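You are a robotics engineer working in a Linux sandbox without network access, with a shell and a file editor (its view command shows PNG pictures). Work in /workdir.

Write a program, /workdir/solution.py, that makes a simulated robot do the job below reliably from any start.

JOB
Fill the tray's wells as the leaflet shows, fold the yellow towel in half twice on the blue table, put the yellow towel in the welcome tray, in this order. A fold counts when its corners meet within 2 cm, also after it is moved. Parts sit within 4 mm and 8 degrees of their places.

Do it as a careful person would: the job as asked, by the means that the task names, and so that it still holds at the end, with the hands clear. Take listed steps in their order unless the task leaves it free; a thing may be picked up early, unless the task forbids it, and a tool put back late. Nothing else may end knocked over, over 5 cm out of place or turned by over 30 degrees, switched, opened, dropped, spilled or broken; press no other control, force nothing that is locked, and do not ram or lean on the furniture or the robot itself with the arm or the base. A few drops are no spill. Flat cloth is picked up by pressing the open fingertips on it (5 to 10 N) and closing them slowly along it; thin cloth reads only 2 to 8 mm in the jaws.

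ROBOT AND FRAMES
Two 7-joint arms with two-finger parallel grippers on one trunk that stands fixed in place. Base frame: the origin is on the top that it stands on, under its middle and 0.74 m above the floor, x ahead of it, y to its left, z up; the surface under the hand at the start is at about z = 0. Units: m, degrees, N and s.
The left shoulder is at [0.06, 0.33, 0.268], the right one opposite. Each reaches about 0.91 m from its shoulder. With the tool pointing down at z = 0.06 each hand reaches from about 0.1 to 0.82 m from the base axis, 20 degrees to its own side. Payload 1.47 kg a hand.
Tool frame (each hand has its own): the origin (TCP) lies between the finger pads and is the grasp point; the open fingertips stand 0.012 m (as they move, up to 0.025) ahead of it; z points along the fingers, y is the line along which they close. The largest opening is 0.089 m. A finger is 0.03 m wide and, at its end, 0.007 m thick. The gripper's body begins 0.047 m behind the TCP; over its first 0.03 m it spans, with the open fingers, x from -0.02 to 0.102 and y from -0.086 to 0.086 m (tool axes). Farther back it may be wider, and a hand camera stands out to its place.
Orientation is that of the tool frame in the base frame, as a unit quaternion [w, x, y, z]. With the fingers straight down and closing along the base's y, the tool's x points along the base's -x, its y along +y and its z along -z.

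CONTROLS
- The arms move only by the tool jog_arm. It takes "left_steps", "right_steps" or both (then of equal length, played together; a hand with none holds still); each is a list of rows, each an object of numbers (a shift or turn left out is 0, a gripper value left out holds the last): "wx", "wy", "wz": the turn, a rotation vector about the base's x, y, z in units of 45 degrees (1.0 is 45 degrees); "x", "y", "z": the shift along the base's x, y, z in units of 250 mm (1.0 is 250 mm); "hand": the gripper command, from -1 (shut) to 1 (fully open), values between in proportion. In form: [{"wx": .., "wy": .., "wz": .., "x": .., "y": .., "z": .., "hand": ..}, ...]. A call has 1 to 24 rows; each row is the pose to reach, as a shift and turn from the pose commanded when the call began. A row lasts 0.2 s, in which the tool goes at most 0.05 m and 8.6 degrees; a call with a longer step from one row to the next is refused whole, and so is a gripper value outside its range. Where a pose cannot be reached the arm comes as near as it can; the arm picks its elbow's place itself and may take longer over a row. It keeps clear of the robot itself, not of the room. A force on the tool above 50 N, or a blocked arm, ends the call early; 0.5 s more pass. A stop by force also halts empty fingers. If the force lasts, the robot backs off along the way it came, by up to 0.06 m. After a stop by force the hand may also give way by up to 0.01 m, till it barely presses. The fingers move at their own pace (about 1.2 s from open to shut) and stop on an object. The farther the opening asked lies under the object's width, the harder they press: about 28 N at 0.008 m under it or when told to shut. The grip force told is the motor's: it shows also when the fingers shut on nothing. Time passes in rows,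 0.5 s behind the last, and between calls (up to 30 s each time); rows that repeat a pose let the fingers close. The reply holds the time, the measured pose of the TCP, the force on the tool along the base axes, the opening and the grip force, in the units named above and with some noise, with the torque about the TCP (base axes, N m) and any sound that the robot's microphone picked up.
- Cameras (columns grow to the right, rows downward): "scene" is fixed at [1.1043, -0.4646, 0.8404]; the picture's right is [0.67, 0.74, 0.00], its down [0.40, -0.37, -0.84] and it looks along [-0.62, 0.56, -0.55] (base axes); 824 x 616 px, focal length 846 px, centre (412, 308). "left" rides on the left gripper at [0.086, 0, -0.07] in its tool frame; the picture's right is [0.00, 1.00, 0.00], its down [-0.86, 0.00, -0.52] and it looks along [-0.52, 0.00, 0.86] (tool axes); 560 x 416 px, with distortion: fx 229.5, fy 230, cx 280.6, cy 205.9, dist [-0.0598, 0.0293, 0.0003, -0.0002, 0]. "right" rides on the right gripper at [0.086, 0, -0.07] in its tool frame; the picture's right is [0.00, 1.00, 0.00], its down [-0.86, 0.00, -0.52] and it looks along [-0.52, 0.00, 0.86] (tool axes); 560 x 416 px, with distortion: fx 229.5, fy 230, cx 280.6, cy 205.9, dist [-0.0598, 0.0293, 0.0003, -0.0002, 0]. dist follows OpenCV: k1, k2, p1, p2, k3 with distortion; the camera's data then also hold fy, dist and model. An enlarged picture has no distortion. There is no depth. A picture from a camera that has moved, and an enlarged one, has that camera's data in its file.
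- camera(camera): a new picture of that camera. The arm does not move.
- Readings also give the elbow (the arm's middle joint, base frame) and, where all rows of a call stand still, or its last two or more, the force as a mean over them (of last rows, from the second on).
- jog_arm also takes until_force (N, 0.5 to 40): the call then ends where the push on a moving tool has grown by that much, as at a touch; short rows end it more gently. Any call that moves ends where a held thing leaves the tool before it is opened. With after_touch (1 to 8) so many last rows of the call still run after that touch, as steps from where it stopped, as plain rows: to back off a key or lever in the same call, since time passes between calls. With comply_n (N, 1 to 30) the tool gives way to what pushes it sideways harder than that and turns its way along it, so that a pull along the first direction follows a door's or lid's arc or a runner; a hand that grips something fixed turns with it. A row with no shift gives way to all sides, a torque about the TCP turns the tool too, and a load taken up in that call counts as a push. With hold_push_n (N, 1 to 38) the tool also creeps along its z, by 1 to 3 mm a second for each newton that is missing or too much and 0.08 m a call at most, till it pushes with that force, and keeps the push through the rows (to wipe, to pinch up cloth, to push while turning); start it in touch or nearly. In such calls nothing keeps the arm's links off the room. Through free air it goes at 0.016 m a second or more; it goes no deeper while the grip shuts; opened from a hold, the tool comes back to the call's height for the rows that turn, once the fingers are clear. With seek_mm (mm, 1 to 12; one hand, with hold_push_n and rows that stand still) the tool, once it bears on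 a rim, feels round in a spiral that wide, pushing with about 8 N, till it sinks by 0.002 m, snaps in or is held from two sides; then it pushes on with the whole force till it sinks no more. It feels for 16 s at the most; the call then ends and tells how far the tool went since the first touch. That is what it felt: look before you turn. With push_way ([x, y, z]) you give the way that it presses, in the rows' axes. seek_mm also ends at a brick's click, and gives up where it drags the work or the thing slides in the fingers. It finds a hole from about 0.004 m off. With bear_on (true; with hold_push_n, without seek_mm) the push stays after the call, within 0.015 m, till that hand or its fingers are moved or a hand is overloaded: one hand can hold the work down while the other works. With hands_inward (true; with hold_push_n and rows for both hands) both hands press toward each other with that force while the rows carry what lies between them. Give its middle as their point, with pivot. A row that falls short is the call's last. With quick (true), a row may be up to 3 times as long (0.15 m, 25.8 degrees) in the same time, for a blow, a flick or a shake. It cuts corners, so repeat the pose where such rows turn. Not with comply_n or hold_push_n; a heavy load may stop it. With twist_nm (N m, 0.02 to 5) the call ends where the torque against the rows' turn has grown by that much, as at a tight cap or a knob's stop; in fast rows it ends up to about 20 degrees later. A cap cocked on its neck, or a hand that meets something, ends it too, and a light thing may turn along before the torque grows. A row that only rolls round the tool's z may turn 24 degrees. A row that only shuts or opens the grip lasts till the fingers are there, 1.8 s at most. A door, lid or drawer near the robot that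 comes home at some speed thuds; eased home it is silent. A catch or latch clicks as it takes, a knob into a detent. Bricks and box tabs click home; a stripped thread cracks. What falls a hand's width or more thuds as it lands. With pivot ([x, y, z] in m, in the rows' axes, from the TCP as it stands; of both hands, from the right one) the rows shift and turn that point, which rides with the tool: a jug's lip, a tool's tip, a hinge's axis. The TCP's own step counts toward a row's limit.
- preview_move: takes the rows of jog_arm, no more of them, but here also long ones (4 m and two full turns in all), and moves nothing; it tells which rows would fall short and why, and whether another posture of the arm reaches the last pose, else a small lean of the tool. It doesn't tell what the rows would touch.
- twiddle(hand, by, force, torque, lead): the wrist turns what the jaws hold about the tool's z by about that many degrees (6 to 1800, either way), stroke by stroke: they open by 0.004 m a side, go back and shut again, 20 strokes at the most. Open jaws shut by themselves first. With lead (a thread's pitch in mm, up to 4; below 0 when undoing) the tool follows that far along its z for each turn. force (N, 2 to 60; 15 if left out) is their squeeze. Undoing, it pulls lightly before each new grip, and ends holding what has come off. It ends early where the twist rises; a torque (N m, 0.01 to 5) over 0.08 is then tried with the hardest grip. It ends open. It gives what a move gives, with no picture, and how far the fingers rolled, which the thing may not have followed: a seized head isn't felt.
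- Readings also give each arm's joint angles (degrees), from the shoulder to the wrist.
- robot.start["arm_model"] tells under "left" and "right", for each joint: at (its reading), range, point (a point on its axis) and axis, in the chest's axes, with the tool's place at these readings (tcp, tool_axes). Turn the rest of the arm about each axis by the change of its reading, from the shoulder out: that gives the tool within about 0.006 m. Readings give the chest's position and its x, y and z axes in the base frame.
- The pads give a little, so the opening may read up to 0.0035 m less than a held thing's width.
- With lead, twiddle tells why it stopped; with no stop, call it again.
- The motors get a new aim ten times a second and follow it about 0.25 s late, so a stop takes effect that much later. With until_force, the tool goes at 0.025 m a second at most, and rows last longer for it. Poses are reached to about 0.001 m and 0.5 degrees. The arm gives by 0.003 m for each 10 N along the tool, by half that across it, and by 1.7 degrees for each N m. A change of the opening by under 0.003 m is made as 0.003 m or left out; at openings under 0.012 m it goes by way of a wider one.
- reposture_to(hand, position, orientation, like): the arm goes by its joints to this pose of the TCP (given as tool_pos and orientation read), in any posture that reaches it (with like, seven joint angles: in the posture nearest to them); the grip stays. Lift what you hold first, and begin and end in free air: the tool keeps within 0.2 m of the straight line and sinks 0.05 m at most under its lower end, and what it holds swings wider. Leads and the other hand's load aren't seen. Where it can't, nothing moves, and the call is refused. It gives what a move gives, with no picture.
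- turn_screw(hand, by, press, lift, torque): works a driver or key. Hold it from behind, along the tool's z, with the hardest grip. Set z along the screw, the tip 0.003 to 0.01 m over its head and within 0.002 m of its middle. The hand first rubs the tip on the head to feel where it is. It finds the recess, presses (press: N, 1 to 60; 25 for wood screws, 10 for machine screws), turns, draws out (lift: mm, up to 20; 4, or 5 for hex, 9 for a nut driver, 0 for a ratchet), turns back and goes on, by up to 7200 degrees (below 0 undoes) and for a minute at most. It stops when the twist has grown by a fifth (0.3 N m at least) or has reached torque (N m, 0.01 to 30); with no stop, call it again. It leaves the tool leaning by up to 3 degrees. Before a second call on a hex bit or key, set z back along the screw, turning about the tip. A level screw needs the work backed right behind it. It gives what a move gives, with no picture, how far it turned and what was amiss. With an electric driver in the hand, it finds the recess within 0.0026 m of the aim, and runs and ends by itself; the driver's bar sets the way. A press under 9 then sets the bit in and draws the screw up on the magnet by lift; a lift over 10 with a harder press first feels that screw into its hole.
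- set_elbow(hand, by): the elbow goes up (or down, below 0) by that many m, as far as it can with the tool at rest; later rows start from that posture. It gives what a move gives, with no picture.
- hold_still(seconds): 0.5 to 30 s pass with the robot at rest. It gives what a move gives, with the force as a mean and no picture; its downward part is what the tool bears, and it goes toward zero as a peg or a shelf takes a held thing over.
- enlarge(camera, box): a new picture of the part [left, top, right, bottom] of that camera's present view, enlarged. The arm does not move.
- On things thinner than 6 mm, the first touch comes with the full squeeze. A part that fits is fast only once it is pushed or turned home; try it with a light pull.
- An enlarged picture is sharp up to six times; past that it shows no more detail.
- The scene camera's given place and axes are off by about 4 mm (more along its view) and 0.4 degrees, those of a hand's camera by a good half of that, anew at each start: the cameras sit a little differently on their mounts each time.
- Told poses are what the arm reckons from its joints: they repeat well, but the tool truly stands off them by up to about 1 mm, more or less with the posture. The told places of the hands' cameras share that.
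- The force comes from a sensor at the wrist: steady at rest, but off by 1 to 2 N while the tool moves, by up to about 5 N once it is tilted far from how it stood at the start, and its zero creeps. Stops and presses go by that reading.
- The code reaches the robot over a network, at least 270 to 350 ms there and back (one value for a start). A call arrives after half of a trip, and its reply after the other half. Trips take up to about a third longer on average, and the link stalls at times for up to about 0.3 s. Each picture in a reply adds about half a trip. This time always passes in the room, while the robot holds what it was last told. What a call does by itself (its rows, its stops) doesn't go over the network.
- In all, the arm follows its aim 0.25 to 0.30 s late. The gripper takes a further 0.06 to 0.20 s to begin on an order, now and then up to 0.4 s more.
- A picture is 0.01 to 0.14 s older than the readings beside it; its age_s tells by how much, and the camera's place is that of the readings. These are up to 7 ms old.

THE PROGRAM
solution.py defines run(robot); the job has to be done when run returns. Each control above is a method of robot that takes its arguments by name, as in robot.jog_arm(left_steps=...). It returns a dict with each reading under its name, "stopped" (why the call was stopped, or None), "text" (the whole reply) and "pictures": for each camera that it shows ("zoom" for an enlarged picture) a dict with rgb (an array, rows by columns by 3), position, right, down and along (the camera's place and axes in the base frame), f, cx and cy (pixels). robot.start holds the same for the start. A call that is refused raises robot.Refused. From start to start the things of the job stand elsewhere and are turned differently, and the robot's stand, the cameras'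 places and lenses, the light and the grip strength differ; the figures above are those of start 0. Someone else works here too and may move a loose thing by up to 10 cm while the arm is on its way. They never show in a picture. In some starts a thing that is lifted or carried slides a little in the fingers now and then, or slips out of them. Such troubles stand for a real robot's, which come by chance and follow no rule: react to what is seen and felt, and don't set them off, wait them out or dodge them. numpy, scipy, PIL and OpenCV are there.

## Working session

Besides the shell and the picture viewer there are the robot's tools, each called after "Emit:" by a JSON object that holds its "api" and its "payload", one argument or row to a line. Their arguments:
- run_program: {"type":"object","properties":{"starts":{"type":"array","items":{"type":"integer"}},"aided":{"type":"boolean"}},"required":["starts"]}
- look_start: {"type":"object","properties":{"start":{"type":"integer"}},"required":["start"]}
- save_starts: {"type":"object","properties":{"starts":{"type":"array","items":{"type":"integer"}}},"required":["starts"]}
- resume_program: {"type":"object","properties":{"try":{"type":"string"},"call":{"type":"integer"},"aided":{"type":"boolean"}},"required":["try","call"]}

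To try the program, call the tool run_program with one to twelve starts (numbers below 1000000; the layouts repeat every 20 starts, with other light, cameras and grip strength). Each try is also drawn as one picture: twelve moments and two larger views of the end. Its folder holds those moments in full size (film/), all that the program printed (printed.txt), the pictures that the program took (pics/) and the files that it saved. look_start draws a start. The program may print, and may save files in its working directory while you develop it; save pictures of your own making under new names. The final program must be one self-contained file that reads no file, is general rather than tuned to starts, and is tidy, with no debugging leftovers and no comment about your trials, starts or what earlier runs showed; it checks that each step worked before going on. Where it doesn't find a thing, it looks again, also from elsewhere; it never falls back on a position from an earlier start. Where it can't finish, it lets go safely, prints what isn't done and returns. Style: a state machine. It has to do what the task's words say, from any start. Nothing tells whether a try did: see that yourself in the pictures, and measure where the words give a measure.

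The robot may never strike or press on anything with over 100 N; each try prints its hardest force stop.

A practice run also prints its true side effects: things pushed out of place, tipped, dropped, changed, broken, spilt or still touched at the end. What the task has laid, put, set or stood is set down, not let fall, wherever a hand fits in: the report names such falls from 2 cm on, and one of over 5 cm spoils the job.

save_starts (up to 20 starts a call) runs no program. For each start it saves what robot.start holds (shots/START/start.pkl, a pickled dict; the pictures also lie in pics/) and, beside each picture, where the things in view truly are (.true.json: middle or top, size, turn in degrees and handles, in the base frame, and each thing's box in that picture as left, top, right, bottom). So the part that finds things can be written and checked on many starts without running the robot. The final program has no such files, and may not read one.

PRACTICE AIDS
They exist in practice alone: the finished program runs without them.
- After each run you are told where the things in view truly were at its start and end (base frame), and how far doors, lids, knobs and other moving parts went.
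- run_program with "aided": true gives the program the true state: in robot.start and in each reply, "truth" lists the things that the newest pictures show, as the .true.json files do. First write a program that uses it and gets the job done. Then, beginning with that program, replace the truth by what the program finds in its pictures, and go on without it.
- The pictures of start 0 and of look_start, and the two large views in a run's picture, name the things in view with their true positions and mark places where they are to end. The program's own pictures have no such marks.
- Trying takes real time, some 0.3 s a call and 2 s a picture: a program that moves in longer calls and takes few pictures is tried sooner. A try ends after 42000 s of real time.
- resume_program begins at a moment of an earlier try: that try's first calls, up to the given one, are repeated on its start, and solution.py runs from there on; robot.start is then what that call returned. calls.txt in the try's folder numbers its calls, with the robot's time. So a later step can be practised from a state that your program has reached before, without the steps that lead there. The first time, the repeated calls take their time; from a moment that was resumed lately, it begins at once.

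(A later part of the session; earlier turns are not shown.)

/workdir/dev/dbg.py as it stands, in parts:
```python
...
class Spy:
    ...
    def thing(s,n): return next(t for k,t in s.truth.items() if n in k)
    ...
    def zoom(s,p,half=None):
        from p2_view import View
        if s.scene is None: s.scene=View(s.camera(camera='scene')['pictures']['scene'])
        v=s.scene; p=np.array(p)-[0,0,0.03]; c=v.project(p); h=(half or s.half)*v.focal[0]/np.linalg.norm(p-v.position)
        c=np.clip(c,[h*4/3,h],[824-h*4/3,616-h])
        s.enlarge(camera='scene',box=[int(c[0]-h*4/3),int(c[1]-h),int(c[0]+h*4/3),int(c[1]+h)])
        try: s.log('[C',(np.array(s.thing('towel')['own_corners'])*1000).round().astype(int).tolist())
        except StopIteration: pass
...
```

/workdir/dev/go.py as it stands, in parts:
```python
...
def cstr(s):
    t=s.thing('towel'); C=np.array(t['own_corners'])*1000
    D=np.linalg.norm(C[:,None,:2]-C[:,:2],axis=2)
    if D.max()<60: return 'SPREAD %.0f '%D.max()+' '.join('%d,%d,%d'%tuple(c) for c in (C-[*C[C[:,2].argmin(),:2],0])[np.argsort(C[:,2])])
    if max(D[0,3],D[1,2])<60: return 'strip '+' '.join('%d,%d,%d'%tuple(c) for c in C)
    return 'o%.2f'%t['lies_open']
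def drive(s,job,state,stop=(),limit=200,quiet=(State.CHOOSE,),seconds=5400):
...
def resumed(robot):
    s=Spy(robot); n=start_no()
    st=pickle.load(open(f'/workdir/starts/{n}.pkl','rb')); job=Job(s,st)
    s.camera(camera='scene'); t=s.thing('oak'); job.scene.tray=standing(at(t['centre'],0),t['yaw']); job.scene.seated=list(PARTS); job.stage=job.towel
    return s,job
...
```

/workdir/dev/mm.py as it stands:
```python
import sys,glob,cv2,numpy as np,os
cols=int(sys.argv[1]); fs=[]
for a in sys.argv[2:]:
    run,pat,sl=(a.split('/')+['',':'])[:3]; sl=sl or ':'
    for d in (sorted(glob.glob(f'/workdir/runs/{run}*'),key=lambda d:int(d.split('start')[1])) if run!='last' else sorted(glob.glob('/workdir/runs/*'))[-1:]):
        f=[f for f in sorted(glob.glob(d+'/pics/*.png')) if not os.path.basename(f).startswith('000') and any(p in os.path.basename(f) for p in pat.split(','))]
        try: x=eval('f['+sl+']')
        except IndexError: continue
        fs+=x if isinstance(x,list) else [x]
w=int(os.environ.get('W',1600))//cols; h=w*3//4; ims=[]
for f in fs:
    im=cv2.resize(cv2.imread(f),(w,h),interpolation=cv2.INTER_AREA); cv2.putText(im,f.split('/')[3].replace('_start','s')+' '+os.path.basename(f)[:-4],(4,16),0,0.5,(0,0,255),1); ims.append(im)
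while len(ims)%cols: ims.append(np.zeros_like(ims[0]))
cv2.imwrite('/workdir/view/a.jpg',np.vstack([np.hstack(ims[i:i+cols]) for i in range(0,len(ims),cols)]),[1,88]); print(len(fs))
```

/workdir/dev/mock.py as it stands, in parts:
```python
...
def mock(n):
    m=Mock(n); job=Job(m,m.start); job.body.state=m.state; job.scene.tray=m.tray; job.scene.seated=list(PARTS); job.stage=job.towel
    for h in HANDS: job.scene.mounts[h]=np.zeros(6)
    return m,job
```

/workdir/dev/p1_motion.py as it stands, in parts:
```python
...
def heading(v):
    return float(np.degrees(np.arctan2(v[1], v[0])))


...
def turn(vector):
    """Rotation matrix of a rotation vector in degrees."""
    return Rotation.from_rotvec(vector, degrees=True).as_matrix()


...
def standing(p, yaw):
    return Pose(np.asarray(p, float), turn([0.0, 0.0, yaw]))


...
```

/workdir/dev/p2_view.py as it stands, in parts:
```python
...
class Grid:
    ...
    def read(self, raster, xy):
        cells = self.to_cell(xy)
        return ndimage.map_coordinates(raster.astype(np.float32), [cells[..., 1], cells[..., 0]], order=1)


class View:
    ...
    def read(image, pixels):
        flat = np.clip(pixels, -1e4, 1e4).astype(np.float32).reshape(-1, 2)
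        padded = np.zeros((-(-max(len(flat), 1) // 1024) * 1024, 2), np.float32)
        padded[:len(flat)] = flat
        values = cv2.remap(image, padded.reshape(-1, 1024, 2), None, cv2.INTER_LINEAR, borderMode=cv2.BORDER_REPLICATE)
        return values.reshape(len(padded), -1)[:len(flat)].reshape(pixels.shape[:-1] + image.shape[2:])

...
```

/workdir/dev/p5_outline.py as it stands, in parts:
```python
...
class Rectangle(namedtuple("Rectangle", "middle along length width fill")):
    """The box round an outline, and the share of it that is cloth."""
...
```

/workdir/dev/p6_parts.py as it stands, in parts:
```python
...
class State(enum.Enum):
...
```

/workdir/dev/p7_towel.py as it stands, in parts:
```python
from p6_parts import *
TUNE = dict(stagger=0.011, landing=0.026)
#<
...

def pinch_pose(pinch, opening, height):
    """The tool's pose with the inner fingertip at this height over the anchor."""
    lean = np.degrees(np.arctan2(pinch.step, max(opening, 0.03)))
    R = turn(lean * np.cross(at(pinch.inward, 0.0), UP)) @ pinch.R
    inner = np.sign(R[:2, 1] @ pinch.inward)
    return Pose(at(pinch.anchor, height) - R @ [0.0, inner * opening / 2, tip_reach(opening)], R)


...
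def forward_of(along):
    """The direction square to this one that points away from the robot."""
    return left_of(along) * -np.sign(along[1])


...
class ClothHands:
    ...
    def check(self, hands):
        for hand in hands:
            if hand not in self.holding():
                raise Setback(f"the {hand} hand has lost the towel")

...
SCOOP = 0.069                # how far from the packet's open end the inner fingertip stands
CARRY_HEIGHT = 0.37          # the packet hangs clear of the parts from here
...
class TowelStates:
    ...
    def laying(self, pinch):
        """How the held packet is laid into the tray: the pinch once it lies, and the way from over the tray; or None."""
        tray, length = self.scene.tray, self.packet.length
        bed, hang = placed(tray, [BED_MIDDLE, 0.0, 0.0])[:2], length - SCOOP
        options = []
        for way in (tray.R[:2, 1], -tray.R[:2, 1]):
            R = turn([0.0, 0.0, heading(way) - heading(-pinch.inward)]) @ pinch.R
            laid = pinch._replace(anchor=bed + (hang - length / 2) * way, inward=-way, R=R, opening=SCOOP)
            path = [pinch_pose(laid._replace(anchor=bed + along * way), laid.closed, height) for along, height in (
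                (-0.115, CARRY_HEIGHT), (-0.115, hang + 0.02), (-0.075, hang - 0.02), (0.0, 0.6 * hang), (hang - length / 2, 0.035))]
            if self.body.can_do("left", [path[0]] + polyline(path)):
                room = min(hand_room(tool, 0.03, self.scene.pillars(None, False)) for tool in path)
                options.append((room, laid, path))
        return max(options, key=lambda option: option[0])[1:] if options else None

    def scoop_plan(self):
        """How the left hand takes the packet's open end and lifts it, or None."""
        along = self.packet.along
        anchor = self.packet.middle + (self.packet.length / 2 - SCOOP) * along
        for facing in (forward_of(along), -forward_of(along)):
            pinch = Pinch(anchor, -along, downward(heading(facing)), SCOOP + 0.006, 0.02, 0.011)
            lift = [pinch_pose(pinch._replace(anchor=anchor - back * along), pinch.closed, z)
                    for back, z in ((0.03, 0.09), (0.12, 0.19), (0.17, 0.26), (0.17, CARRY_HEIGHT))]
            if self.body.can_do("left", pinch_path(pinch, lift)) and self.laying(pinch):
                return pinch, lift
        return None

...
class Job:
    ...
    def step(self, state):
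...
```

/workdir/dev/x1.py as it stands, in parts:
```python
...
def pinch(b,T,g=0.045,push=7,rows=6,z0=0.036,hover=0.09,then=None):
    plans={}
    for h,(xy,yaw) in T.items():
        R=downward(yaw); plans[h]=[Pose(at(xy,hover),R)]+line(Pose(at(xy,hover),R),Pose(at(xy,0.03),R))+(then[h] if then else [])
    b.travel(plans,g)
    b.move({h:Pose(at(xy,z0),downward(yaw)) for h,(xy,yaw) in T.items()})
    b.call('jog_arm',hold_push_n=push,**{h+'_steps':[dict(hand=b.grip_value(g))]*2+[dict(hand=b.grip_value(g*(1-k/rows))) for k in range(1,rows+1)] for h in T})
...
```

View /workdir/view/a.jpg

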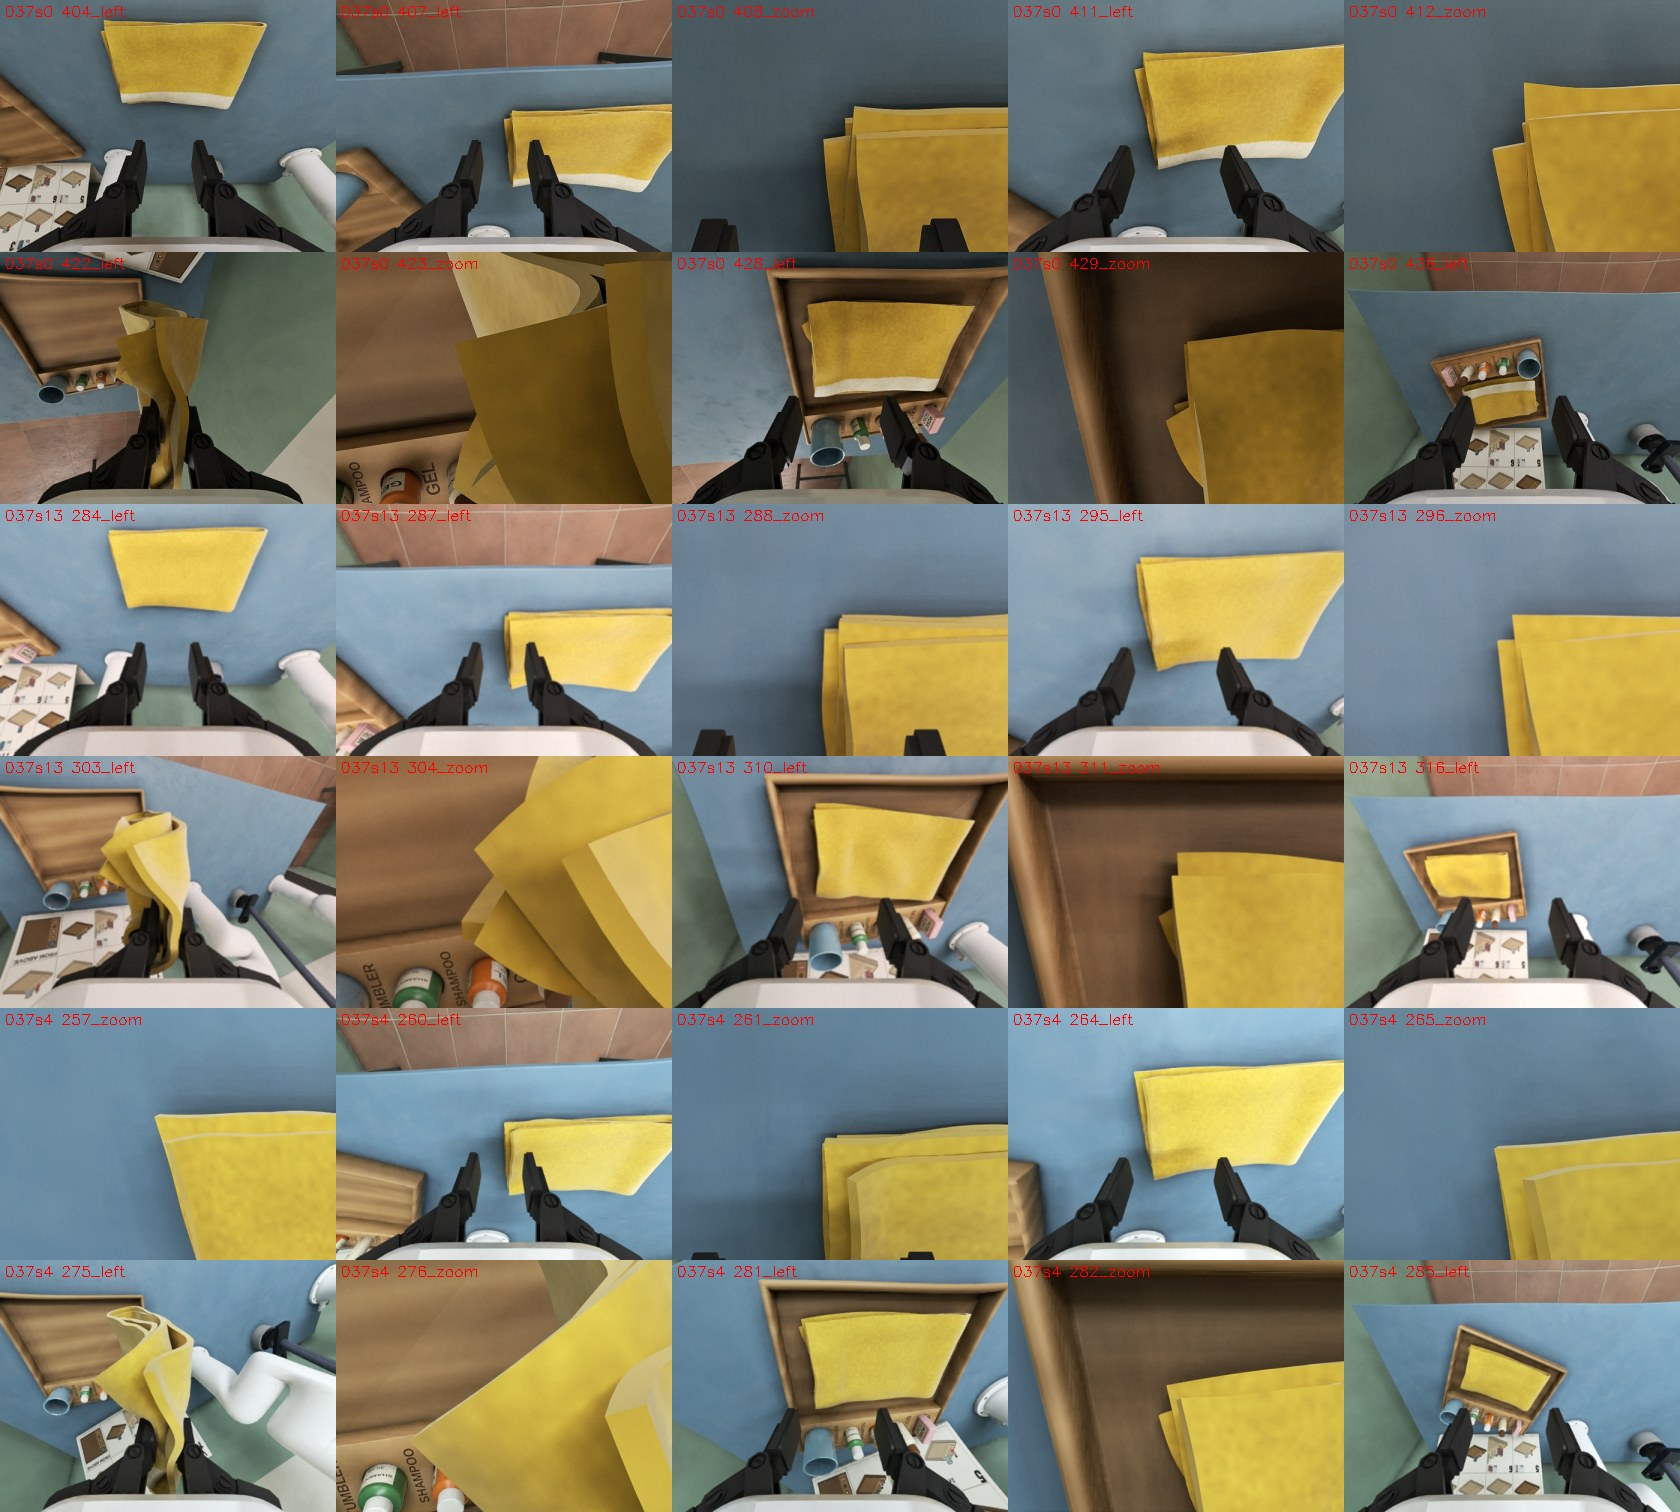

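```bash
cd /workdir/dev; awk '/# FIRST_FOLD/,/# SECOND/' /workdir/runs/037_start6/log.txt | sed -E "s/hardest press[^N]*N//; s/'(left|right)_steps': /\1/g; s/stopped in row ([0-9]+) \(([a-z]+) hand\)/STOP \1 \2/; s/the force on the tool changed.*//; s/jog_arm //" | cut -c1-210; ls /workdir/runs/037_start6/pics/*.png | xargs -n1 basename | awk -F_ '$1>190 && $1<250' | tr '\n' ' '; ls /workdir/runs/037_start0/pics/*.png | xargs -n1 basename | awk -F_ '$1>345 && $1<395' | tr '\n' ' '
```

```text
# FIRST_FOLD 168
169 t=302/1144 {left6, right6}  |l [0.3437, 0.2186, 0.1045] o=0.0448 F=[0.6, -0.2, 0.1] e=0.02 |r [0.3877, -0.2118, 0.1039] o=0.0448 F=[-0.1, 0.3, -0.8] e=0.06
170 t=302/1146 camera {'camera': 'left'} 
171 t=302/1149 camera {'camera': 'right'} 
172 t=305/1152 {left2, right2}  |l [0.3473, 0.2215, 0.0585] o=0.0448 F=[0.4, -0.3, 0.3] e=0.06 |r [0.3897, -0.2091, 0.0593] o=0.0448 F=[0.1, 0.2, -0.7] e=0.09
173 t=308/1164 {left11, 'until_force': 5}  |l [0.3484, 0.2205, 0.0279] o=0.0452 F=[0.4, 0.2, 2.5] e=0.09 STOP 9 left: 
174 t=310/1185 {right11, 'until_force': 5}  |r [0.3906, -0.2091, 0.0276] o=0.0448 F=[0.0, 0.4, 2.4] e=0.12 STOP 9 right: 
175 t=313/1214 {left8, right8, 'hold_push_n': 8}  |l [0.3518, 0.1995, 0.0285] o=0.0048 F=[1.7, -0.5, 6.3] e=0.10 |r [0.3896, -0.188, 0.0282] o=0.0052 F=[-0.1, 2.2, 8.4] e=0.13
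176 t=317/1258 {left11, right11}  |l [0.5275, 0.1906, 0.3361] o=0.0044 F=[0.2, -0.5, -0.1] e=0.12 |r [0.528, -0.1906, 0.3364] o=0.0048 F=[0.1, 0.4, -1.1] e=0.12
177 t=318/1276 {left3, right3, 'until_force': 2}  |l [0.5269, 0.1986, 0.3367] o=0.0044 F=[0.3, -2.1, -0.2] e=0.12 |r [0.5282, -0.1992, 0.3369] o=0.0052 F=[0.0, 2.0, -0.9] e=0.12 STOP 1 left: 
178 t=323/1339 {left14, right14}  |l [0.3511, 0.1982, 0.115] o=0.0044 F=[0.4, -0.7, 0.0] e=-0.00 |r [0.3502, -0.1971, 0.115] o=0.0048 F=[0.2, 0.8, -1.0] e=-0.02
179 t=323/1345 camera {'camera': 'left'} 
180 t=323/1354 camera {'camera': 'right'} 
181 t=326/1388 {left5, right5}  |l [0.4446, 0.2028, 0.0418] o=0.0044 F=[0.3, -0.4, 0.1] e=0.15 |r [0.418, -0.19, 0.0417] o=0.0048 F=[-0.1, -0.1, -0.1] e=0.13
182 t=328/1413 {left7, 'until_force': 3}  |l [0.4445, 0.2026, 0.0336] o=0.0044 F=[0.6, -0.3, 1.9] e=0.15 STOP 4 left: 
183 t=329/1431 {right7, 'until_force': 3}  |r [0.4184, -0.1898, 0.035] o=0.0048 F=[0.3, 0.8, 1.6] e=0.14 STOP 4 right: 
184 t=331/1456 {left7, right7}  |l [0.4462, 0.2275, 0.0292] o=0.0556 F=[0.1, -1.8, 2.3] e=0.15 |r [0.4164, -0.2144, 0.0307] o=0.0556 F=[0.1, 1.6, 2.7] e=0.14
185 t=333/1465 {left1, right1}  |l [0.446, 0.2282, 0.059] o=0.0556 F=[0.3, -0.3, -0.2] e=0.13 |r [0.416, -0.2149, 0.06] o=0.0552 F=[0.0, -0.3, -0.4] e=0.11
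186 t=334/1468 {left1, right1}  |l [0.4445, 0.2038, 0.0654] o=0.0256 F=[0.3, -0.1, -0.2] e=0.13 |r [0.4175, -0.1921, 0.0653] o=0.0252 F=[0.2, -0.4, -0.9] e=0.12
187 t=337/1479 {left12, 'until_force': 3}  |l [0.4447, 0.2043, 0.0337] o=0.0256 F=[0.2, -0.4, 2.1] e=0.15 STOP 9 left: 
188 t=339/1497 {right12, 'until_force': 3}  |r [0.4183, -0.1921, 0.036] o=0.0252 F=[-0.3, 0.1, 1.8] e=0.14 STOP 8 right: 
189 t=342/1518 {left7, right7}  |l [0.4454, 0.2215, 0.0285] o=0.0604 F=[0.3, -1.9, 2.0] e=0.16 |r [0.4166, -0.2091, 0.031] o=0.0604 F=[0.2, 2.2, 1.9] e=0.14
190 t=343/1530 {left2, right2}  |l [0.4456, 0.2222, 0.1083] o=0.06 F=[0.4, -0.2, 0.2] e=0.10 |r [0.4166, -0.2097, 0.1095] o=0.0604 F=[-0.1, -0.1, -0.8] e=0.08
# CHECK_STRIP 190
191 t=345/1536 {left6, right6}  |l [0.4504, 0.17, 0.3295] o=0.0448 F=[0.4, -0.1, -0.5] e=0.11 |r [0.4499, -0.17, 0.3302] o=0.0452 F=[-0.4, -0.5, -0.8] e=0.11
192 t=345/1538 camera {'camera': 'left'} 
193 t=345/1540 camera {'camera': 'right'} 
194 t=348/1545 {left6, right6}  |l [0.4608, 0.251, 0.1101] o=0.06 F=[0.5, 0.2, 0.3] e=0.11 |r [0.4377, -0.2605, 0.1105] o=0.0604 F=[-0.2, 0.3, -0.1] e=0.09
195 t=348/1547 camera {'camera': 'left'} 
196 t=348/1549 enlarge {'camera': 'left', 'box': [217, 121, 361, 229]} 
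197 t=348/1551 camera {'camera': 'right'} 
198 t=348/1553 enlarge {'camera': 'right', 'box': [194, 143, 338, 251]} 
# SECOND_FOLD 198
200_left.png 201_right.png 203_left.png 204_right.png 214_left.png 215_right.png 228_left.png 229_right.png 231_left.png 232_zoom.png 233_right.png 234_zoom.png 239_left.png 249_left.png 354_left.png 355_right.png 358_left.png 359_right.png 367_left.png 368_right.png 381_left.png 382_right.png 384_left.png 385_zoom.png 386_right.png 387_zoom.png 394_left.png 
```

```bash
cd /workdir/dev; W=1680 python3 mm.py 4 037_start6/201_,204_,214_,215_,229_,233_,234_,249_/: 037_start0/355_,359_,367_,368_,382_,386_,387_,385_/:
```

```text
22
```

View /workdir/view/a.jpg

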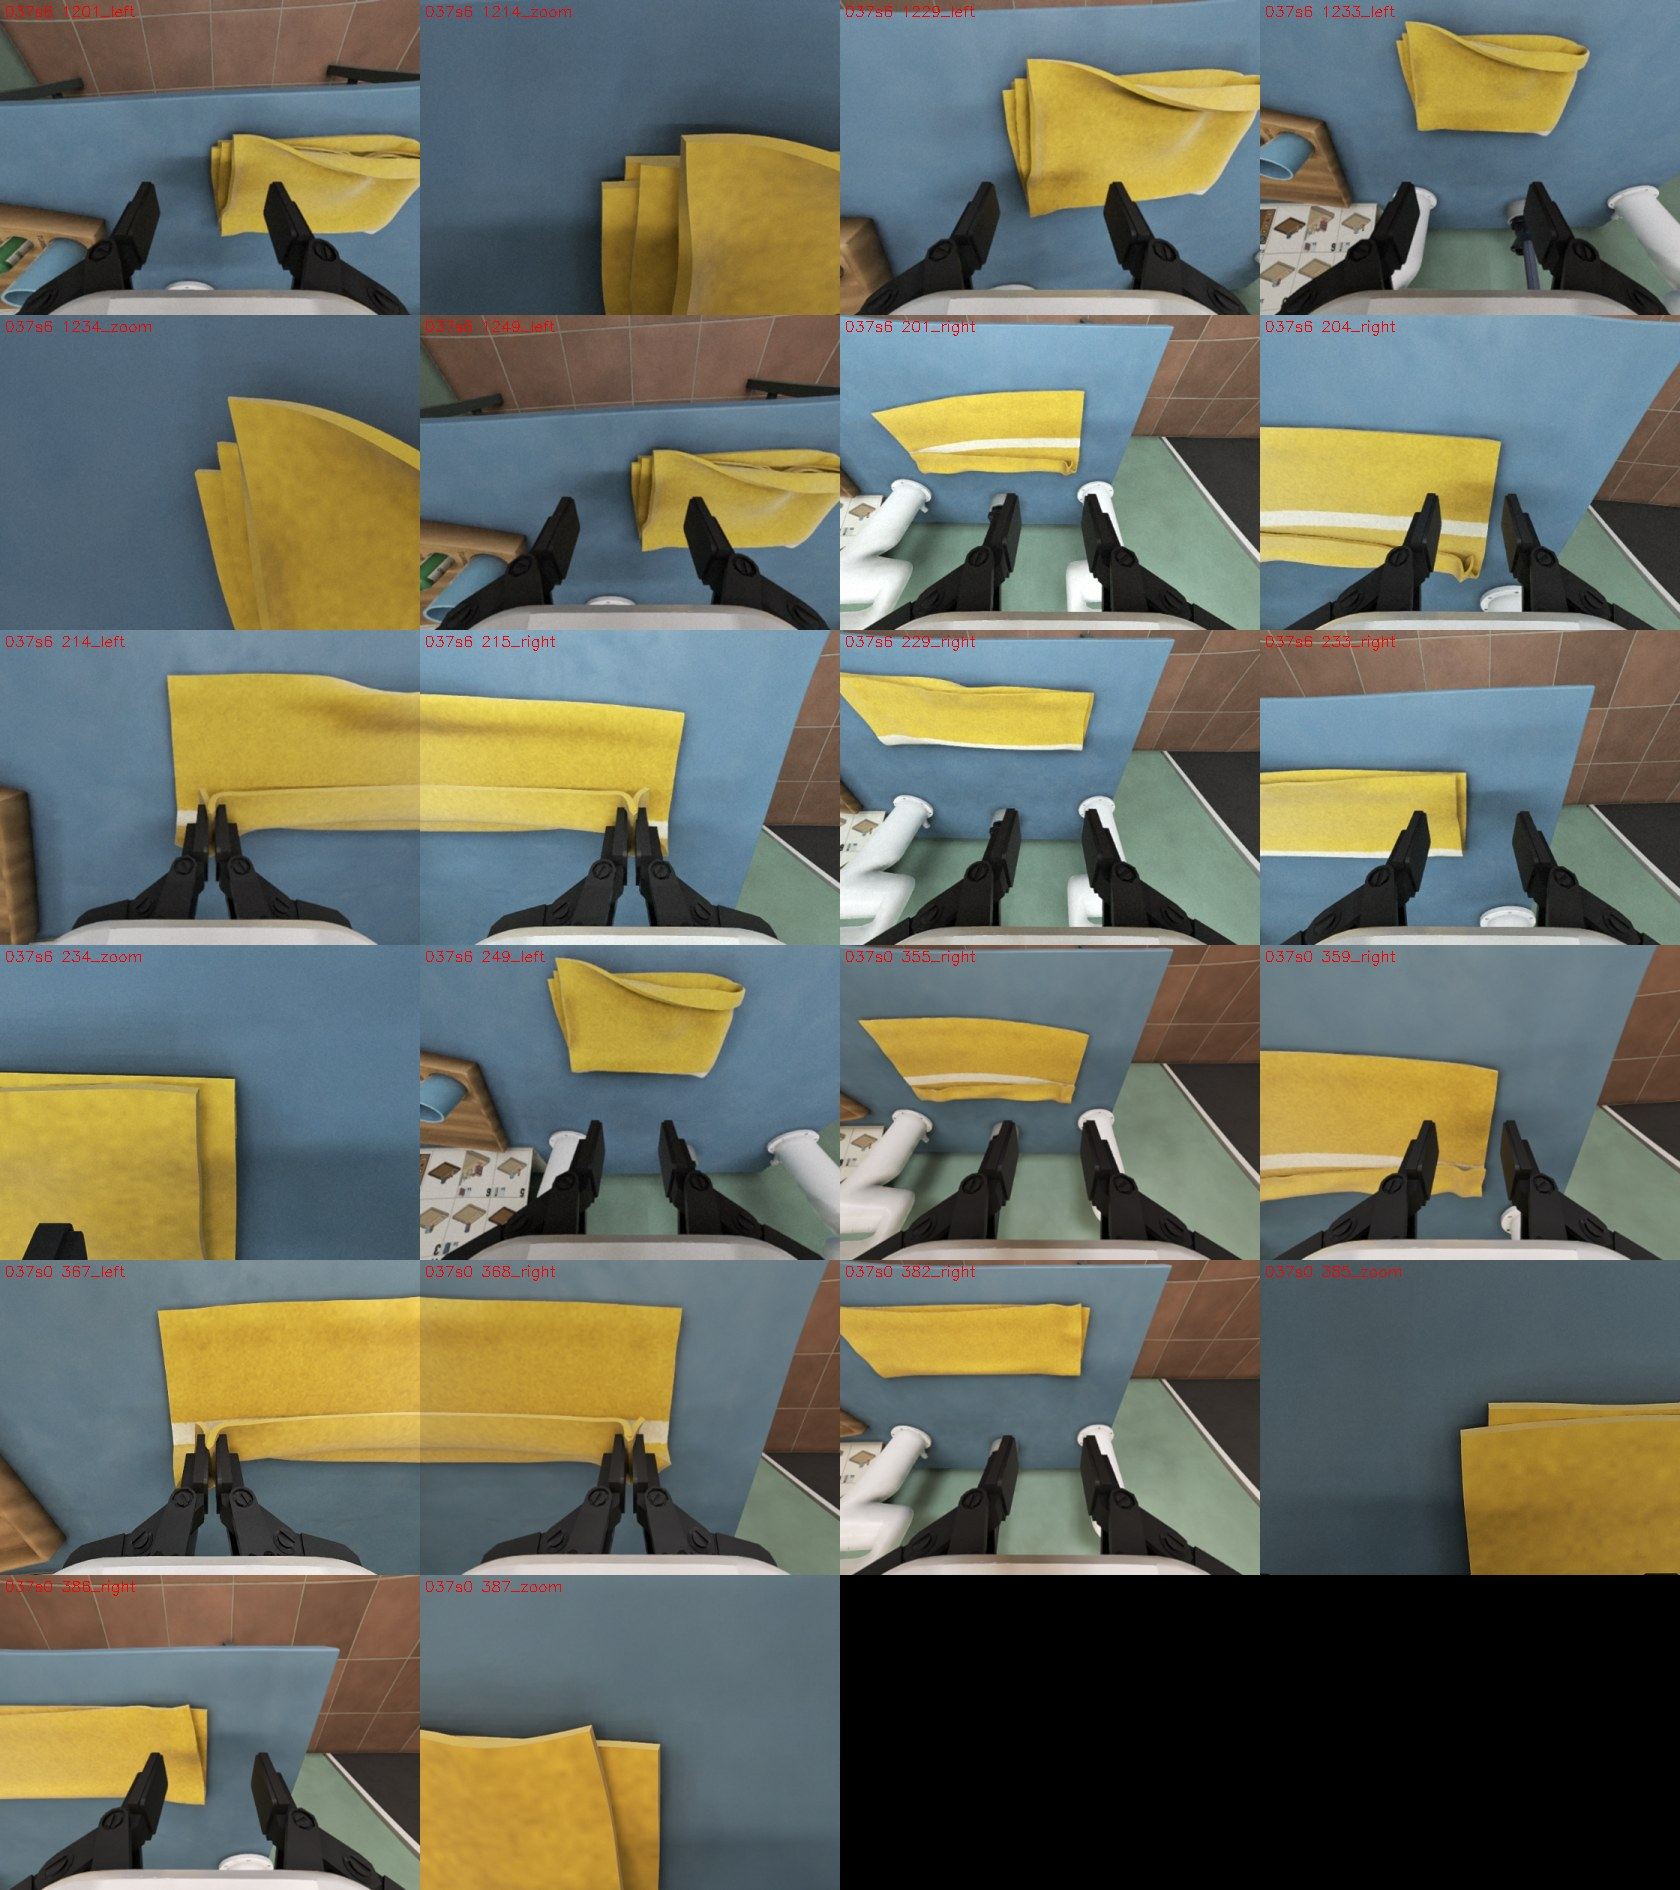

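```bash
cd /workdir/dev; cat t32.py; cat mock.py; sed -n 1,140p p6_parts.py
```

```text
from mock import *
import sys,traceback
rng=np.random.default_rng(0)
for n in range(20):
    m,job=mock(n); T=job.towel; c=T.centre; out=[]
    m.rect=(standing([0.375,c,0],90),np.array([0.25,0.078]),0.006); st=State.CHECK_STRIP
    import io,contextlib; buf=io.StringIO()
    with contextlib.redirect_stdout(buf):
      for k in range(8):
        m.log=[]; nxt=job.step(st); out.append(st.name[:9]+':'+''.join(m.log).replace('j',''))
        if st is State.SECOND_FOLD and nxt is State.CHECK_PACKET: m.rect=(standing([0.375,c+0.125,0],90),np.array([0.129,0.082]),0.012)
        if st is State.CHECK_PACKET and len(sys.argv)>1: m.tray=standing(m.tray.p+at(0.08*direction(rng.uniform(0,360)),0),heading(m.tray.R[:,0]))
        st=nxt
        if st in(State.DONE,State.VIEW_TOWEL): break
    print(n,' '.join(out),st.name,m.minz,round(apart(m.tray,job.scene.tray),3),[l for l in buf.getvalue().split('\n') if l[:4].isupper()])
"""kinematic mock robot with synthetic pictures of a flat rectangle"""
from t31 import *
class Mock:
    class Refused(Exception): pass
    def __init__(s,n):
        s.start=pickle.load(open(f'/workdir/shots/{n}/start.pkl','rb')); s.state={k:v for k,v in s.start.items() if k!='pictures'}
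        s.b=Body(s); s.q={h:s.b.joints(h) for h in HANDS}; s.o=dict.fromkeys(HANDS,0.089); s.rect=None; s.tray=tray_of(n); s.log=[]; s.minz=[]; s.held=0.006; s.sync()
    def pose(s,h):
        _,_,p,R=s.b.arms[h].forward(s.q[h][None]); return Pose(p[0],R[0])
    def sync(s,stopped=None):
        for h in HANDS:
            P=s.pose(h); x,y,z,w=Rotation.from_matrix(P.R).as_quat()
            s.state={**s.state,h+'_tool_pos':P.p.tolist(),h+'_orientation':[w,x,y,z],h+'_joint angles':s.q[h].tolist(),h+'_opening':max(s.o[h],s.held),'stopped':stopped,'text':'','pictures':{}}
        return s.state
    def jog_arm(s,**k):
        stopped=None
        for h in HANDS:
            rows=k.get(h+'_steps')
            if not rows: continue
            if len(rows)>24: raise s.Refused('rows')
            P=last=s.pose(h)
            for r in rows:
                T=Pose(P.p+0.25*np.array([r.get(c,0) for c in 'xyz']),turn(45*np.array([r.get('w'+c,0) for c in 'xyz']))@P.R)
                if np.linalg.norm(T.p-last.p)>0.05 or np.linalg.norm(turn_between(T.R,last.R))>8.6: raise s.Refused('step')
                last=T
                if 'until_force' in k and (T.p[2]<0.03 or T.p[1]*SIDE[h]>0.2 and T.p[2]>0.3): stopped='as was asked'; break
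                s.q[h]=s.b.arms[h].solve(s.q[h][None],T,3)[0][0]
                if 'hand' in r: s.o[h]=(r['hand']+1)/2*0.089
        s.log.append('j'); return s.sync(stopped)
    def preview_move(s,**k): return {'text':'ok'}
    def hold_still(s,**k): return s.sync()
    def reposture_to(s,hand,position,orientation,like):
        q=np.linspace(s.q[hand],like,17); s.minz.append(round(float(s.b.arms[hand].forward(q)[2][:,2].min()),2)); s.q[hand]=np.array(like); s.log.append('R'); return s.sync()
    def camera(s,camera):
        pic=dict(s.start['pictures'][camera]); P=s.pose(camera); A=np.array([[0,1,0],[-0.857,0,-0.515],[-0.515,0,0.857]])@P.R.T
        pic.update(position=placed(P,CAMERA_IN_TOOL),right=A[0],down=A[1],along=A[2]); v=View(pic)
        px=np.stack(np.meshgrid(np.arange(560),np.arange(416)),-1); im=np.zeros((416,560,3),np.uint8); im[:]=(108,131,151)
        w=v.on_level(px,0.024); l=(w-s.tray.p)@s.tray.R; im[(np.abs(l[...,:2])<TRAY_HALF).all(-1)]=(150,110,65)
        if s.rect:
            pose,half,z=s.rect; l=(v.on_level(px,z)-pose.p)@pose.R; im[(np.abs(l[...,:2])<half).all(-1)]=(220,190,60)
        return {**s.sync(),'pictures':{camera:{**pic,'rgb':im}}}
def mock(n):
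    m=Mock(n); job=Job(m,m.start); job.body.state=m.state; job.scene.tray=m.tray; job.scene.seated=list(PARTS); job.stage=job.towel
    for h in HANDS: job.scene.mounts[h]=np.zeros(6)
    return m,job
from p5_outline import *
#<
# ----------------------------------------------------------------------------
# What is known of the table
# ----------------------------------------------------------------------------

SURE = 0.42                  # the merit from which a part counts as found


class State(enum.Enum):
    SURVEY = "survey"
    CHOOSE = "choose_part"
    SEARCH = "search_part"
    TAKE = "take_part"
    SEAT = "seat_part"
    SET_DOWN = "set_part_down"
    CHECK_WELLS = "check_wells"
    VIEW_TOWEL = "view_towel"
    SPREAD = "spread_towel"
    DRAW_OUT = "draw_towel_out"
    FIRST_FOLD = "make_first_fold"
    CHECK_STRIP = "check_strip"
    SECOND_FOLD = "make_second_fold"
    CHECK_PACKET = "check_packet"
    STOW = "stow_packet"
    CHECK_STOWED = "check_stowed"
    RECOVER = "recover"
    DONE = "done"


class GiveUp(Exception):
    """The job cannot be finished."""


def lookout(y, x=0.43, z=0.32, yaw=0.0, pitch=-15.0):
    return Pose(np.array([x, y, z]), downward(yaw, pitch))


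def spots_around(middle, size, cell):
    return Grid(middle, size, cell).points(0.0).reshape(-1, 3)


def levelled(pose):
    return standing(at(pose.p, 0.0), heading(pose.R[:, 0]))


def apart(a, b):
    return float(np.linalg.norm(a.p[:2] - b.p[:2]))


def aligned(part, pose, old):
    """The pose, turned about the part's own axis to the look-alike that is nearest to an old pose."""
    turns = pose.R @ turn(np.outer(np.arange(0.0, 360.0, 1.0 if part.is_round else part.step), UP))
    return Pose(pose.p, turns[np.einsum("kij,ij->k", turns, old.R).argmax()])


class Scene:
    """The hands' cameras, and where they last showed the tray, the parts and the heaped towel."""

    def __init__(self, body, start):
        self.body = body
        self.mounts, self.table_colours = {}, {}
        for hand in HANDS:
            view = View(start["pictures"][hand])
            tool = Pose(np.array(start[hand + "_tool_pos"]), orientation_of(start[hand + "_orientation"]))
            shift, support = find_mount(view, tool, start[hand + "_opening"])
            self.mounts[hand] = np.concatenate([shift * (support > 0.6), np.zeros(3)])
            self.table_colours[hand] = view.table_colour
        self.tray = None
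        self.places = {}         # the poses of the loose parts
        self.seated = []         # the parts in their wells
        self.heap = np.zeros((0, 4))

    def look(self, hand):
        picture = self.body.call("camera", camera=hand)["pictures"][hand]
        return View(picture, self.mounts[hand], self.table_colours[hand])

    def park(self, hand):
        if not self.body.is_parked(hand):
            self.body.travel({hand: [PARKED[hand]]})

    def look_from(self, hand, pose):
        """A picture from this pose, with the other arm out of the way; None if the arm cannot get there."""
        try:
            self.park(OTHER[hand])
            self.body.travel({hand: [pose]})
        except OutOfReach:
            return None
        return self.look(hand)

    def empty(self):
        return [part for part in PARTS if part not in self.seated]

    def in_wells(self):
        return [(part, seat(part, self.tray)) for part in self.seated]

    def pillars(self, but, heap=True):
        """Upright cylinders that cover the other parts and the towel."""
        things = [(part, pose) for part, pose in [*self.places.items(), *self.in_wells()] if part is not but]
        clear = np.full(len(self.heap), heap)
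        for pose in self.places.values():
            clear &= np.linalg.norm(self.heap[:, :2] - pose.p[:2], axis=1) > 0.04
        return np.vstack([[[*SHOULDER["left"], 0.05, 0.3]], self.heap[clear], *(part.pillars(pose) for part, pose in things)])

    def find_near(self, part, views, pose, reach):
        """The part's pose within this reach of where it was, or None."""
        spots = spots_around(placed(pose, part.middle), (2 * reach,) * 2, 0.004 if reach < 0.03 else 0.008)
        found, merit = find_part(part, views, spots, fallen=not is_upright(pose))
        return aligned(part, found, pose) if merit > SURE else None

    def find_again(self, part, views):
        pose = self.places[part]
        return self.find_near(part, views, pose, 0.012) or self.find_near(part, views, pose, 0.125)

    def neighbours_moved(self, view, spot, but):
        """Looks anew at the loose parts round a spot. True if one of them is not where it was."""
        moved = False
        for part, pose in list(self.places.items()):
            if part is not but and apart(pose, spot) < 0.19 and is_upright(pose):
                found = self.find_again(part, [view])
                if found and apart(found, pose) > 0.012 and part_merit(part, [view], found) > 1.4 * SURE:
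                    self.places[part], moved = found, True
        return moved

    def see_tray(self, view, held=()):
        """Finds the tray in this picture. True if it is there."""
        in_the_way = [*held, *self.in_wells()]
        tray = find_tray(view, self.empty(), in_the_way, self.tray)
        if tray is None and self.tray is not None and self.empty():
            tray = find_tray(view, self.empty(), in_the_way)
        if tray is not None:
            self.tray = levelled(tray)
        return tray is not None

    def seek_tray(self, held=lambda: ()):
        """Looks for the tray from several places. True if it is found."""
        for pose in (PARKED["left"], lookout(0.45, 0.4), lookout(0.72, 0.38, yaw=30.0), lookout(0.6, 0.3, pitch=0.0),
                     lookout(0.58, 0.5, 0.42)):
            view = self.look_from("left", pose)
            if view and self.see_tray(view, held()):
```

```bash
cd /workdir/dev; python3 - <<'E'
import re
s=open('p7_towel.py').read()
s=s.replace('TUNE = dict(stagger=0.011, landing=0.026)','TUNE = dict(stagger=0.008, landing=0.026, off=0.0, lean=0.0, drag=0.0)')
s=s.replace('''def pinch_pose(pinch, opening, height):
    """The tool's pose with the inner fingertip at this height over the anchor."""
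    lean = np.degrees(np.arctan2(pinch.step, max(opening, 0.03)))
''','''def pinch_pose(pinch, opening, height, lean=0.0):
    """The tool's pose with the inner fingertip at this height over the anchor; it leans its fingers inward."""
    lean += np.degrees(np.arctan2(pinch.step, max(opening, 0.03)))
''')
s=s.replace('''            R = turn([0.0, 0.0, heading(way) - heading(-pinch.inward)]) @ pinch.R
            laid = pinch._replace(anchor=bed + (hang - length / 2) * way, inward=-way, R=R, opening=SCOOP)
            path = [pinch_pose(laid._replace(anchor=bed + along * way), laid.closed, height) for along, height in (
                (-0.115, CARRY_HEIGHT), (-0.115, hang + 0.02), (-0.075, hang - 0.02), (0.0, 0.6 * hang), (hang - length / 2, 0.035))]
''','''            spin = turn([0.0, 0.0, heading(way) - heading(-pinch.inward)])
            line_of_grip = bed + TUNE["off"] * spin[:2, :2] @ forward_of(pinch.inward)
            laid = pinch._replace(anchor=line_of_grip + (hang - length / 2) * way, inward=-way, R=spin @ pinch.R, opening=SCOOP)
            path = [pinch_pose(laid._replace(anchor=line_of_grip + along * way), laid.closed, height, share * TUNE["lean"])
                    for along, height, share in ((-0.115, CARRY_HEIGHT, 1.0), (-0.115, hang + 0.02, 1.0), (-0.075, hang - 0.02, 1.0),
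                                                 (0.0, 0.6 * hang, 0.6), (hang - length / 2, 0.035, 0.0))]
''')
s=s.replace('''        anchor = self.packet.middle + (self.packet.length / 2 - SCOOP) * along
''','''        anchor = self.packet.middle + (self.packet.length / 2 - SCOOP) * along + TUNE["off"] * forward_of(along)
''')
s=s.replace('''pinch.closed, z)
                    for back, z in ((0.03, 0.09), (0.12, 0.19), (0.17, 0.26), (0.17, CARRY_HEIGHT))]''','''pinch.closed, z, share * TUNE["lean"])
                    for back, z, share in ((0.03, 0.09, 0.4), (0.12, 0.19, 1.0), (0.17, 0.26, 1.0), (0.17, CARRY_HEIGHT, 1.0))]''')
open('p7_towel.py','w').write(s)
E
cat > t45.py <<'E'
from mock import *
import sys,io,contextlib
import p7_towel
p7_towel.TUNE.update(eval('dict(%s)'%sys.argv[1]))
for n in (eval(sys.argv[2]) if len(sys.argv)>2 else range(20)):
    m,job=mock(n); T=job.towel; c=T.centre; out=[]
    m.rect=(standing([0.375,c,0],90),np.array([0.25,0.078]),0.006); st=State.CHECK_STRIP; buf=io.StringIO()
    with contextlib.redirect_stdout(buf):
      for k in range(8):
        m.log=[]; nxt=job.step(st); out.append(st.name[:9]+':'+''.join(m.log).replace('j',''))
        if st is State.SECOND_FOLD and nxt is State.CHECK_PACKET: m.rect=(standing([0.375,c+0.125,0],90),np.array([0.129,0.082]),0.012)
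        st=nxt
        if st in(State.DONE,State.VIEW_TOWEL): break
    print(n,(m.tray.p[:2]*100).round().astype(int),round(heading(m.tray.R[:,0])),' '.join(out[1:]),st.name,m.minz,[l for l in buf.getvalue().split('\n') if l[:4].isupper()])
E
(python3 t45.py "lean=0" > /tmp/a.txt &  python3 t45.py "lean=-45,off=0.02" > /tmp/b.txt; wait); cat /tmp/a.txt /tmp/b.txt
```

```text
0 [23 63] -168 SECOND_FO: CHECK_PAC: STOW:RRR CHECK_STO: DONE [0.26, 0.39, 0.39] []
1 [24 68] 78 SECOND_FO: CHECK_PAC: STOW:RRR CHECK_STO: DONE [0.37, 0.36, 0.39] []
2 [28 59] 89 SECOND_FO: CHECK_PAC: STOW:RR CHECK_STO: DONE [0.26, 0.39] []
3 [28 71] 125 SECOND_FO: CHECK_PAC: STOW:RR CHECK_STO: DONE [0.23, 0.26] []
4 [27 62] -23 SECOND_FO: CHECK_PAC: STOW:R CHECK_STO:R DONE [0.37, 0.26] []
5 [25 59] -104 SECOND_FO: CHECK_PAC: STOW:RR CHECK_STO: DONE [0.36, 0.37] []
6 [24 63] 163 SECOND_FO: CHECK_PAC: STOW:RRR CHECK_STO: DONE [0.36, 0.36, 0.39] []
7 [26 71] -23 SECOND_FO: CHECK_PAC: STOW:RR CHECK_STO: DONE [0.23, 0.26] []
8 [26 59] 16 SECOND_FO: CHECK_PAC: STOW:RR CHECK_STO: DONE [0.37, 0.38] []
9 [27 60] 64 SECOND_FO: CHECK_PAC: STOW:RRR CHECK_STO: DONE [0.37, 0.36, 0.39] []
10 [31 49] -172 SECOND_FO: CHECK_PAC: STOW:RR CHECK_STO: DONE [0.36, 0.37] []
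11 [28 67] 71 SECOND_FO: CHECK_PAC: STOW:RR CHECK_STO: DONE [0.37, 0.38] []
12 [24 60] -11 SECOND_FO: CHECK_PAC: STOW:RRR CHECK_STO: DONE [0.38, 0.36, 0.39] []
13 [27 70] 8 SECOND_FO: CHECK_PAC: STOW:RR CHECK_STO: DONE [0.38, 0.38] []
14 [29 63] 66 SECOND_FO: CHECK_PAC: STOW:RRR CHECK_STO: DONE [0.36, 0.36, 0.39] []
15 [27 62] -125 SECOND_FO: CHECK_PAC: STOW:RRR CHECK_STO:R DONE [0.38, 0.36, 0.39, 0.26] []
16 [24 66] -13 SECOND_FO: CHECK_PAC: STOW:RRR CHECK_STO: DONE [0.23, 0.26, 0.39] []
17 [24 61] 14 SECOND_FO: CHECK_PAC: STOW:RRR CHECK_STO: DONE [0.38, 0.36, 0.39] []
18 [27 59] -77 SECOND_FO: CHECK_PAC: STOW:RR CHECK_STO: DONE [0.38, 0.38] []
19 [26 62] -120 SECOND_FO: CHECK_PAC: STOW:RRR CHECK_STO:R DONE [0.23, 0.26, 0.39, 0.26] []
0 [23 63] -168 SECOND_FO: CHECK_PAC: STOW:R CHECK_STO: DONE [0.4] []
1 [24 68] 78 SECOND_FO: CHECK_PAC: STOW:R CHECK_STO: DONE [0.4] []
2 [28 59] 89 SECOND_FO: CHECK_PAC: STOW: CHECK_STO: DONE [] []
3 [28 71] 125 SECOND_FO: CHECK_PAC: STOW:RR CHECK_STO: DONE [0.38, 0.38] []
4 [27 62] -23 SECOND_FO: CHECK_PAC: STOW:RRR CHECK_STO: DONE [0.26, 0.26, 0.4] []
5 [25 59] -104 SECOND_FO: CHECK_PAC: STOW:R CHECK_STO: DONE [0.4] []
6 [24 63] 163 SECOND_FO: CHECK_PAC: STOW: VIEW_TOWEL [] []
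7 [26 71] -23 SECOND_FO: CHECK_PAC: STOW:RRR CHECK_STO: DONE [0.26, 0.26, 0.38] []
8 [26 59] 16 SECOND_FO: CHECK_PAC: STOW:R CHECK_STO: DONE [0.39] []
9 [27 60] 64 SECOND_FO: CHECK_PAC: STOW:R CHECK_STO: DONE [0.4] []
10 [31 49] -172 SECOND_FO: CHECK_PAC: STOW: VIEW_TOWEL [] []
11 [28 67] 71 SECOND_FO: CHECK_PAC: STOW:RRR CHECK_STO: DONE [0.26, 0.26, 0.4] []
12 [24 60] -11 SECOND_FO: CHECK_PAC: STOW: VIEW_TOWEL [] []
13 [27 70] 8 SECOND_FO: CHECK_PAC: STOW:RRR CHECK_STO: DONE [0.23, 0.26, 0.39] []
14 [29 63] 66 SECOND_FO: CHECK_PAC: STOW:R CHECK_STO: DONE [0.4] []
15 [27 62] -125 SECOND_FO: CHECK_PAC: STOW:RRR CHECK_STO:R DONE [0.23, 0.26, 0.4, 0.26] []
16 [24 66] -13 SECOND_FO: CHECK_PAC: STOW:RRR CHECK_STO: DONE [0.26, 0.26, 0.37] []
17 [24 61] 14 SECOND_FO: CHECK_PAC: STOW:RRR CHECK_STO: DONE [0.23, 0.26, 0.39] []
18 [27 59] -77 SECOND_FO: CHECK_PAC: STOW:RRR CHECK_STO: DONE [0.23, 0.26, 0.39] []
19 [26 62] -120 SECOND_FO: CHECK_PAC: STOW:RRR CHECK_STO:R DONE [0.26, 0.26, 0.38, 0.26] []
```

```bash
cd /workdir/dev; cat > x24.py <<'E'
from go import *
def nxt_params():
    L=open('/workdir/dev/queue.txt').read().strip().split('\n'); open('/workdir/dev/queue.txt','w').write('\n'.join(L[1:])+'\n'); print(L[0]); return eval('dict(%s)'%L[0])
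def stepwise(s,T):
    def follow(stations):
        for st in stations:
            T.body.jog({h:[p] for h,p in st.items()},step=0.04)
            s.zoom(np.array(s.last['left_tool_pos'])-[0,0,0.03],0.13)
        T.cloth.check(stations[0])
    T.cloth.follow=follow
def run(robot):
    p7_towel.TUNE.update(nxt_params())
    s,job=resumed(robot); T=job.towel
    C=np.array(s.thing('towel')['own_corners'])[:,:2].mean(0)
    T.packet=Rectangle(C-[0.08,0.125],np.array([0.,1.]),0.257,0.165,1.0)
    stepwise(s,T)
    drive(s,job,State.CHECK_PACKET,stop=(State.CHECK_STOWED,State.VIEW_TOWEL),limit=3)
    print(cstr(s))
E
cat > queue.txt <<'E'
lean=-45,off=0.0
lean=0,off=0.028
lean=-45,off=0.028
E
cat > /workdir/solution.py <<'E'
import sys
sys.path.insert(0,'/workdir/dev')
from x24 import run
E
grep -n "^24[6-9]" /workdir/runs/037_start13/calls.txt | cut -c1-150
```

```text
246:246 463.4 s jog_arm
247:247 463.7 s camera
248:248 464.2 s enlarge
249:249 466.1 s jog_arm
```

Emit:
{"api": "resume_program", "payload": {
  "try": "037_start13",
  "call": 248,
  "aided": true
}}

```text
start 13: the program ran to its end; ended at 523 s after 48 calls; force stops 0; side effects: none; picture: runs/039_start13/film.png
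truly, at the start (base frame, m): oak welcome tray middle [0.267, 0.703, 0.017], turned 8.0 degrees; blue tooth tumbler middle [0.44, -0.139, 0.043], turned -30.0 degrees; little shampoo bottle middle [0.325, -0.061, 0.039], turned 120.0 degrees; little gel bottle middle [0.428, 0.031, 0.043], turned 80.0 degrees; little lotion bottle middle [0.353, -0.204, 0.046], turned -16.0 degrees; wrapped rose soap middle [0.476, 0.057, 0.031], turned 74.0 degrees; yellow towel middle [0.368, 0.191, 0.023], its own corners [[0.289, 0.127, 0.009], [0.384, 0.276, 0.003], [0.38, 0.21, 0.065], [0.447, 0.05, 0.003]], 25% lying open; welcome tray top [0.305, 0.709, 0.006], turned 8.0 degrees
truly, at the end (base frame, m): oak welcome tray middle [0.267, 0.703, 0.017], turned 8.0 degrees; blue tooth tumbler middle [0.148, 0.803, 0.049], turned -46.0 degrees; little shampoo bottle middle [0.157, 0.738, 0.045], turned 105.0 degrees; little gel bottle middle [0.165, 0.685, 0.049], turned 18.0 degrees; little lotion bottle middle [0.172, 0.633, 0.052], turned -36.0 degrees; wrapped rose soap middle [0.179, 0.579, 0.037], turned 9.0 degrees; yellow towel middle [0.296, 0.728, 0.023], its own corners [[0.364, 0.856, 0.02], [0.337, 0.69, 0.009], [0.354, 0.861, 0.009], [0.365, 0.857, 0.012]], 25% lying open; blue table top [0.17, 0.3, 0.0], turned 90.0 degrees; welcome tray top [0.305, 0.709, 0.006], turned 8.0 degrees; welcome tray leaflet middle [-0.057, 0.731, 0.133], turned 89.0 degrees
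lean=-45,off=0.0
packet: 0.257 by 0.168, fill 0.92
8 CPAC SPREAD 8 0,0,3 -3,7,8 3,1,12 -3,0,21 >STOW
end CHECK_STOWED call 48 t 522 real 772
o0.25
```

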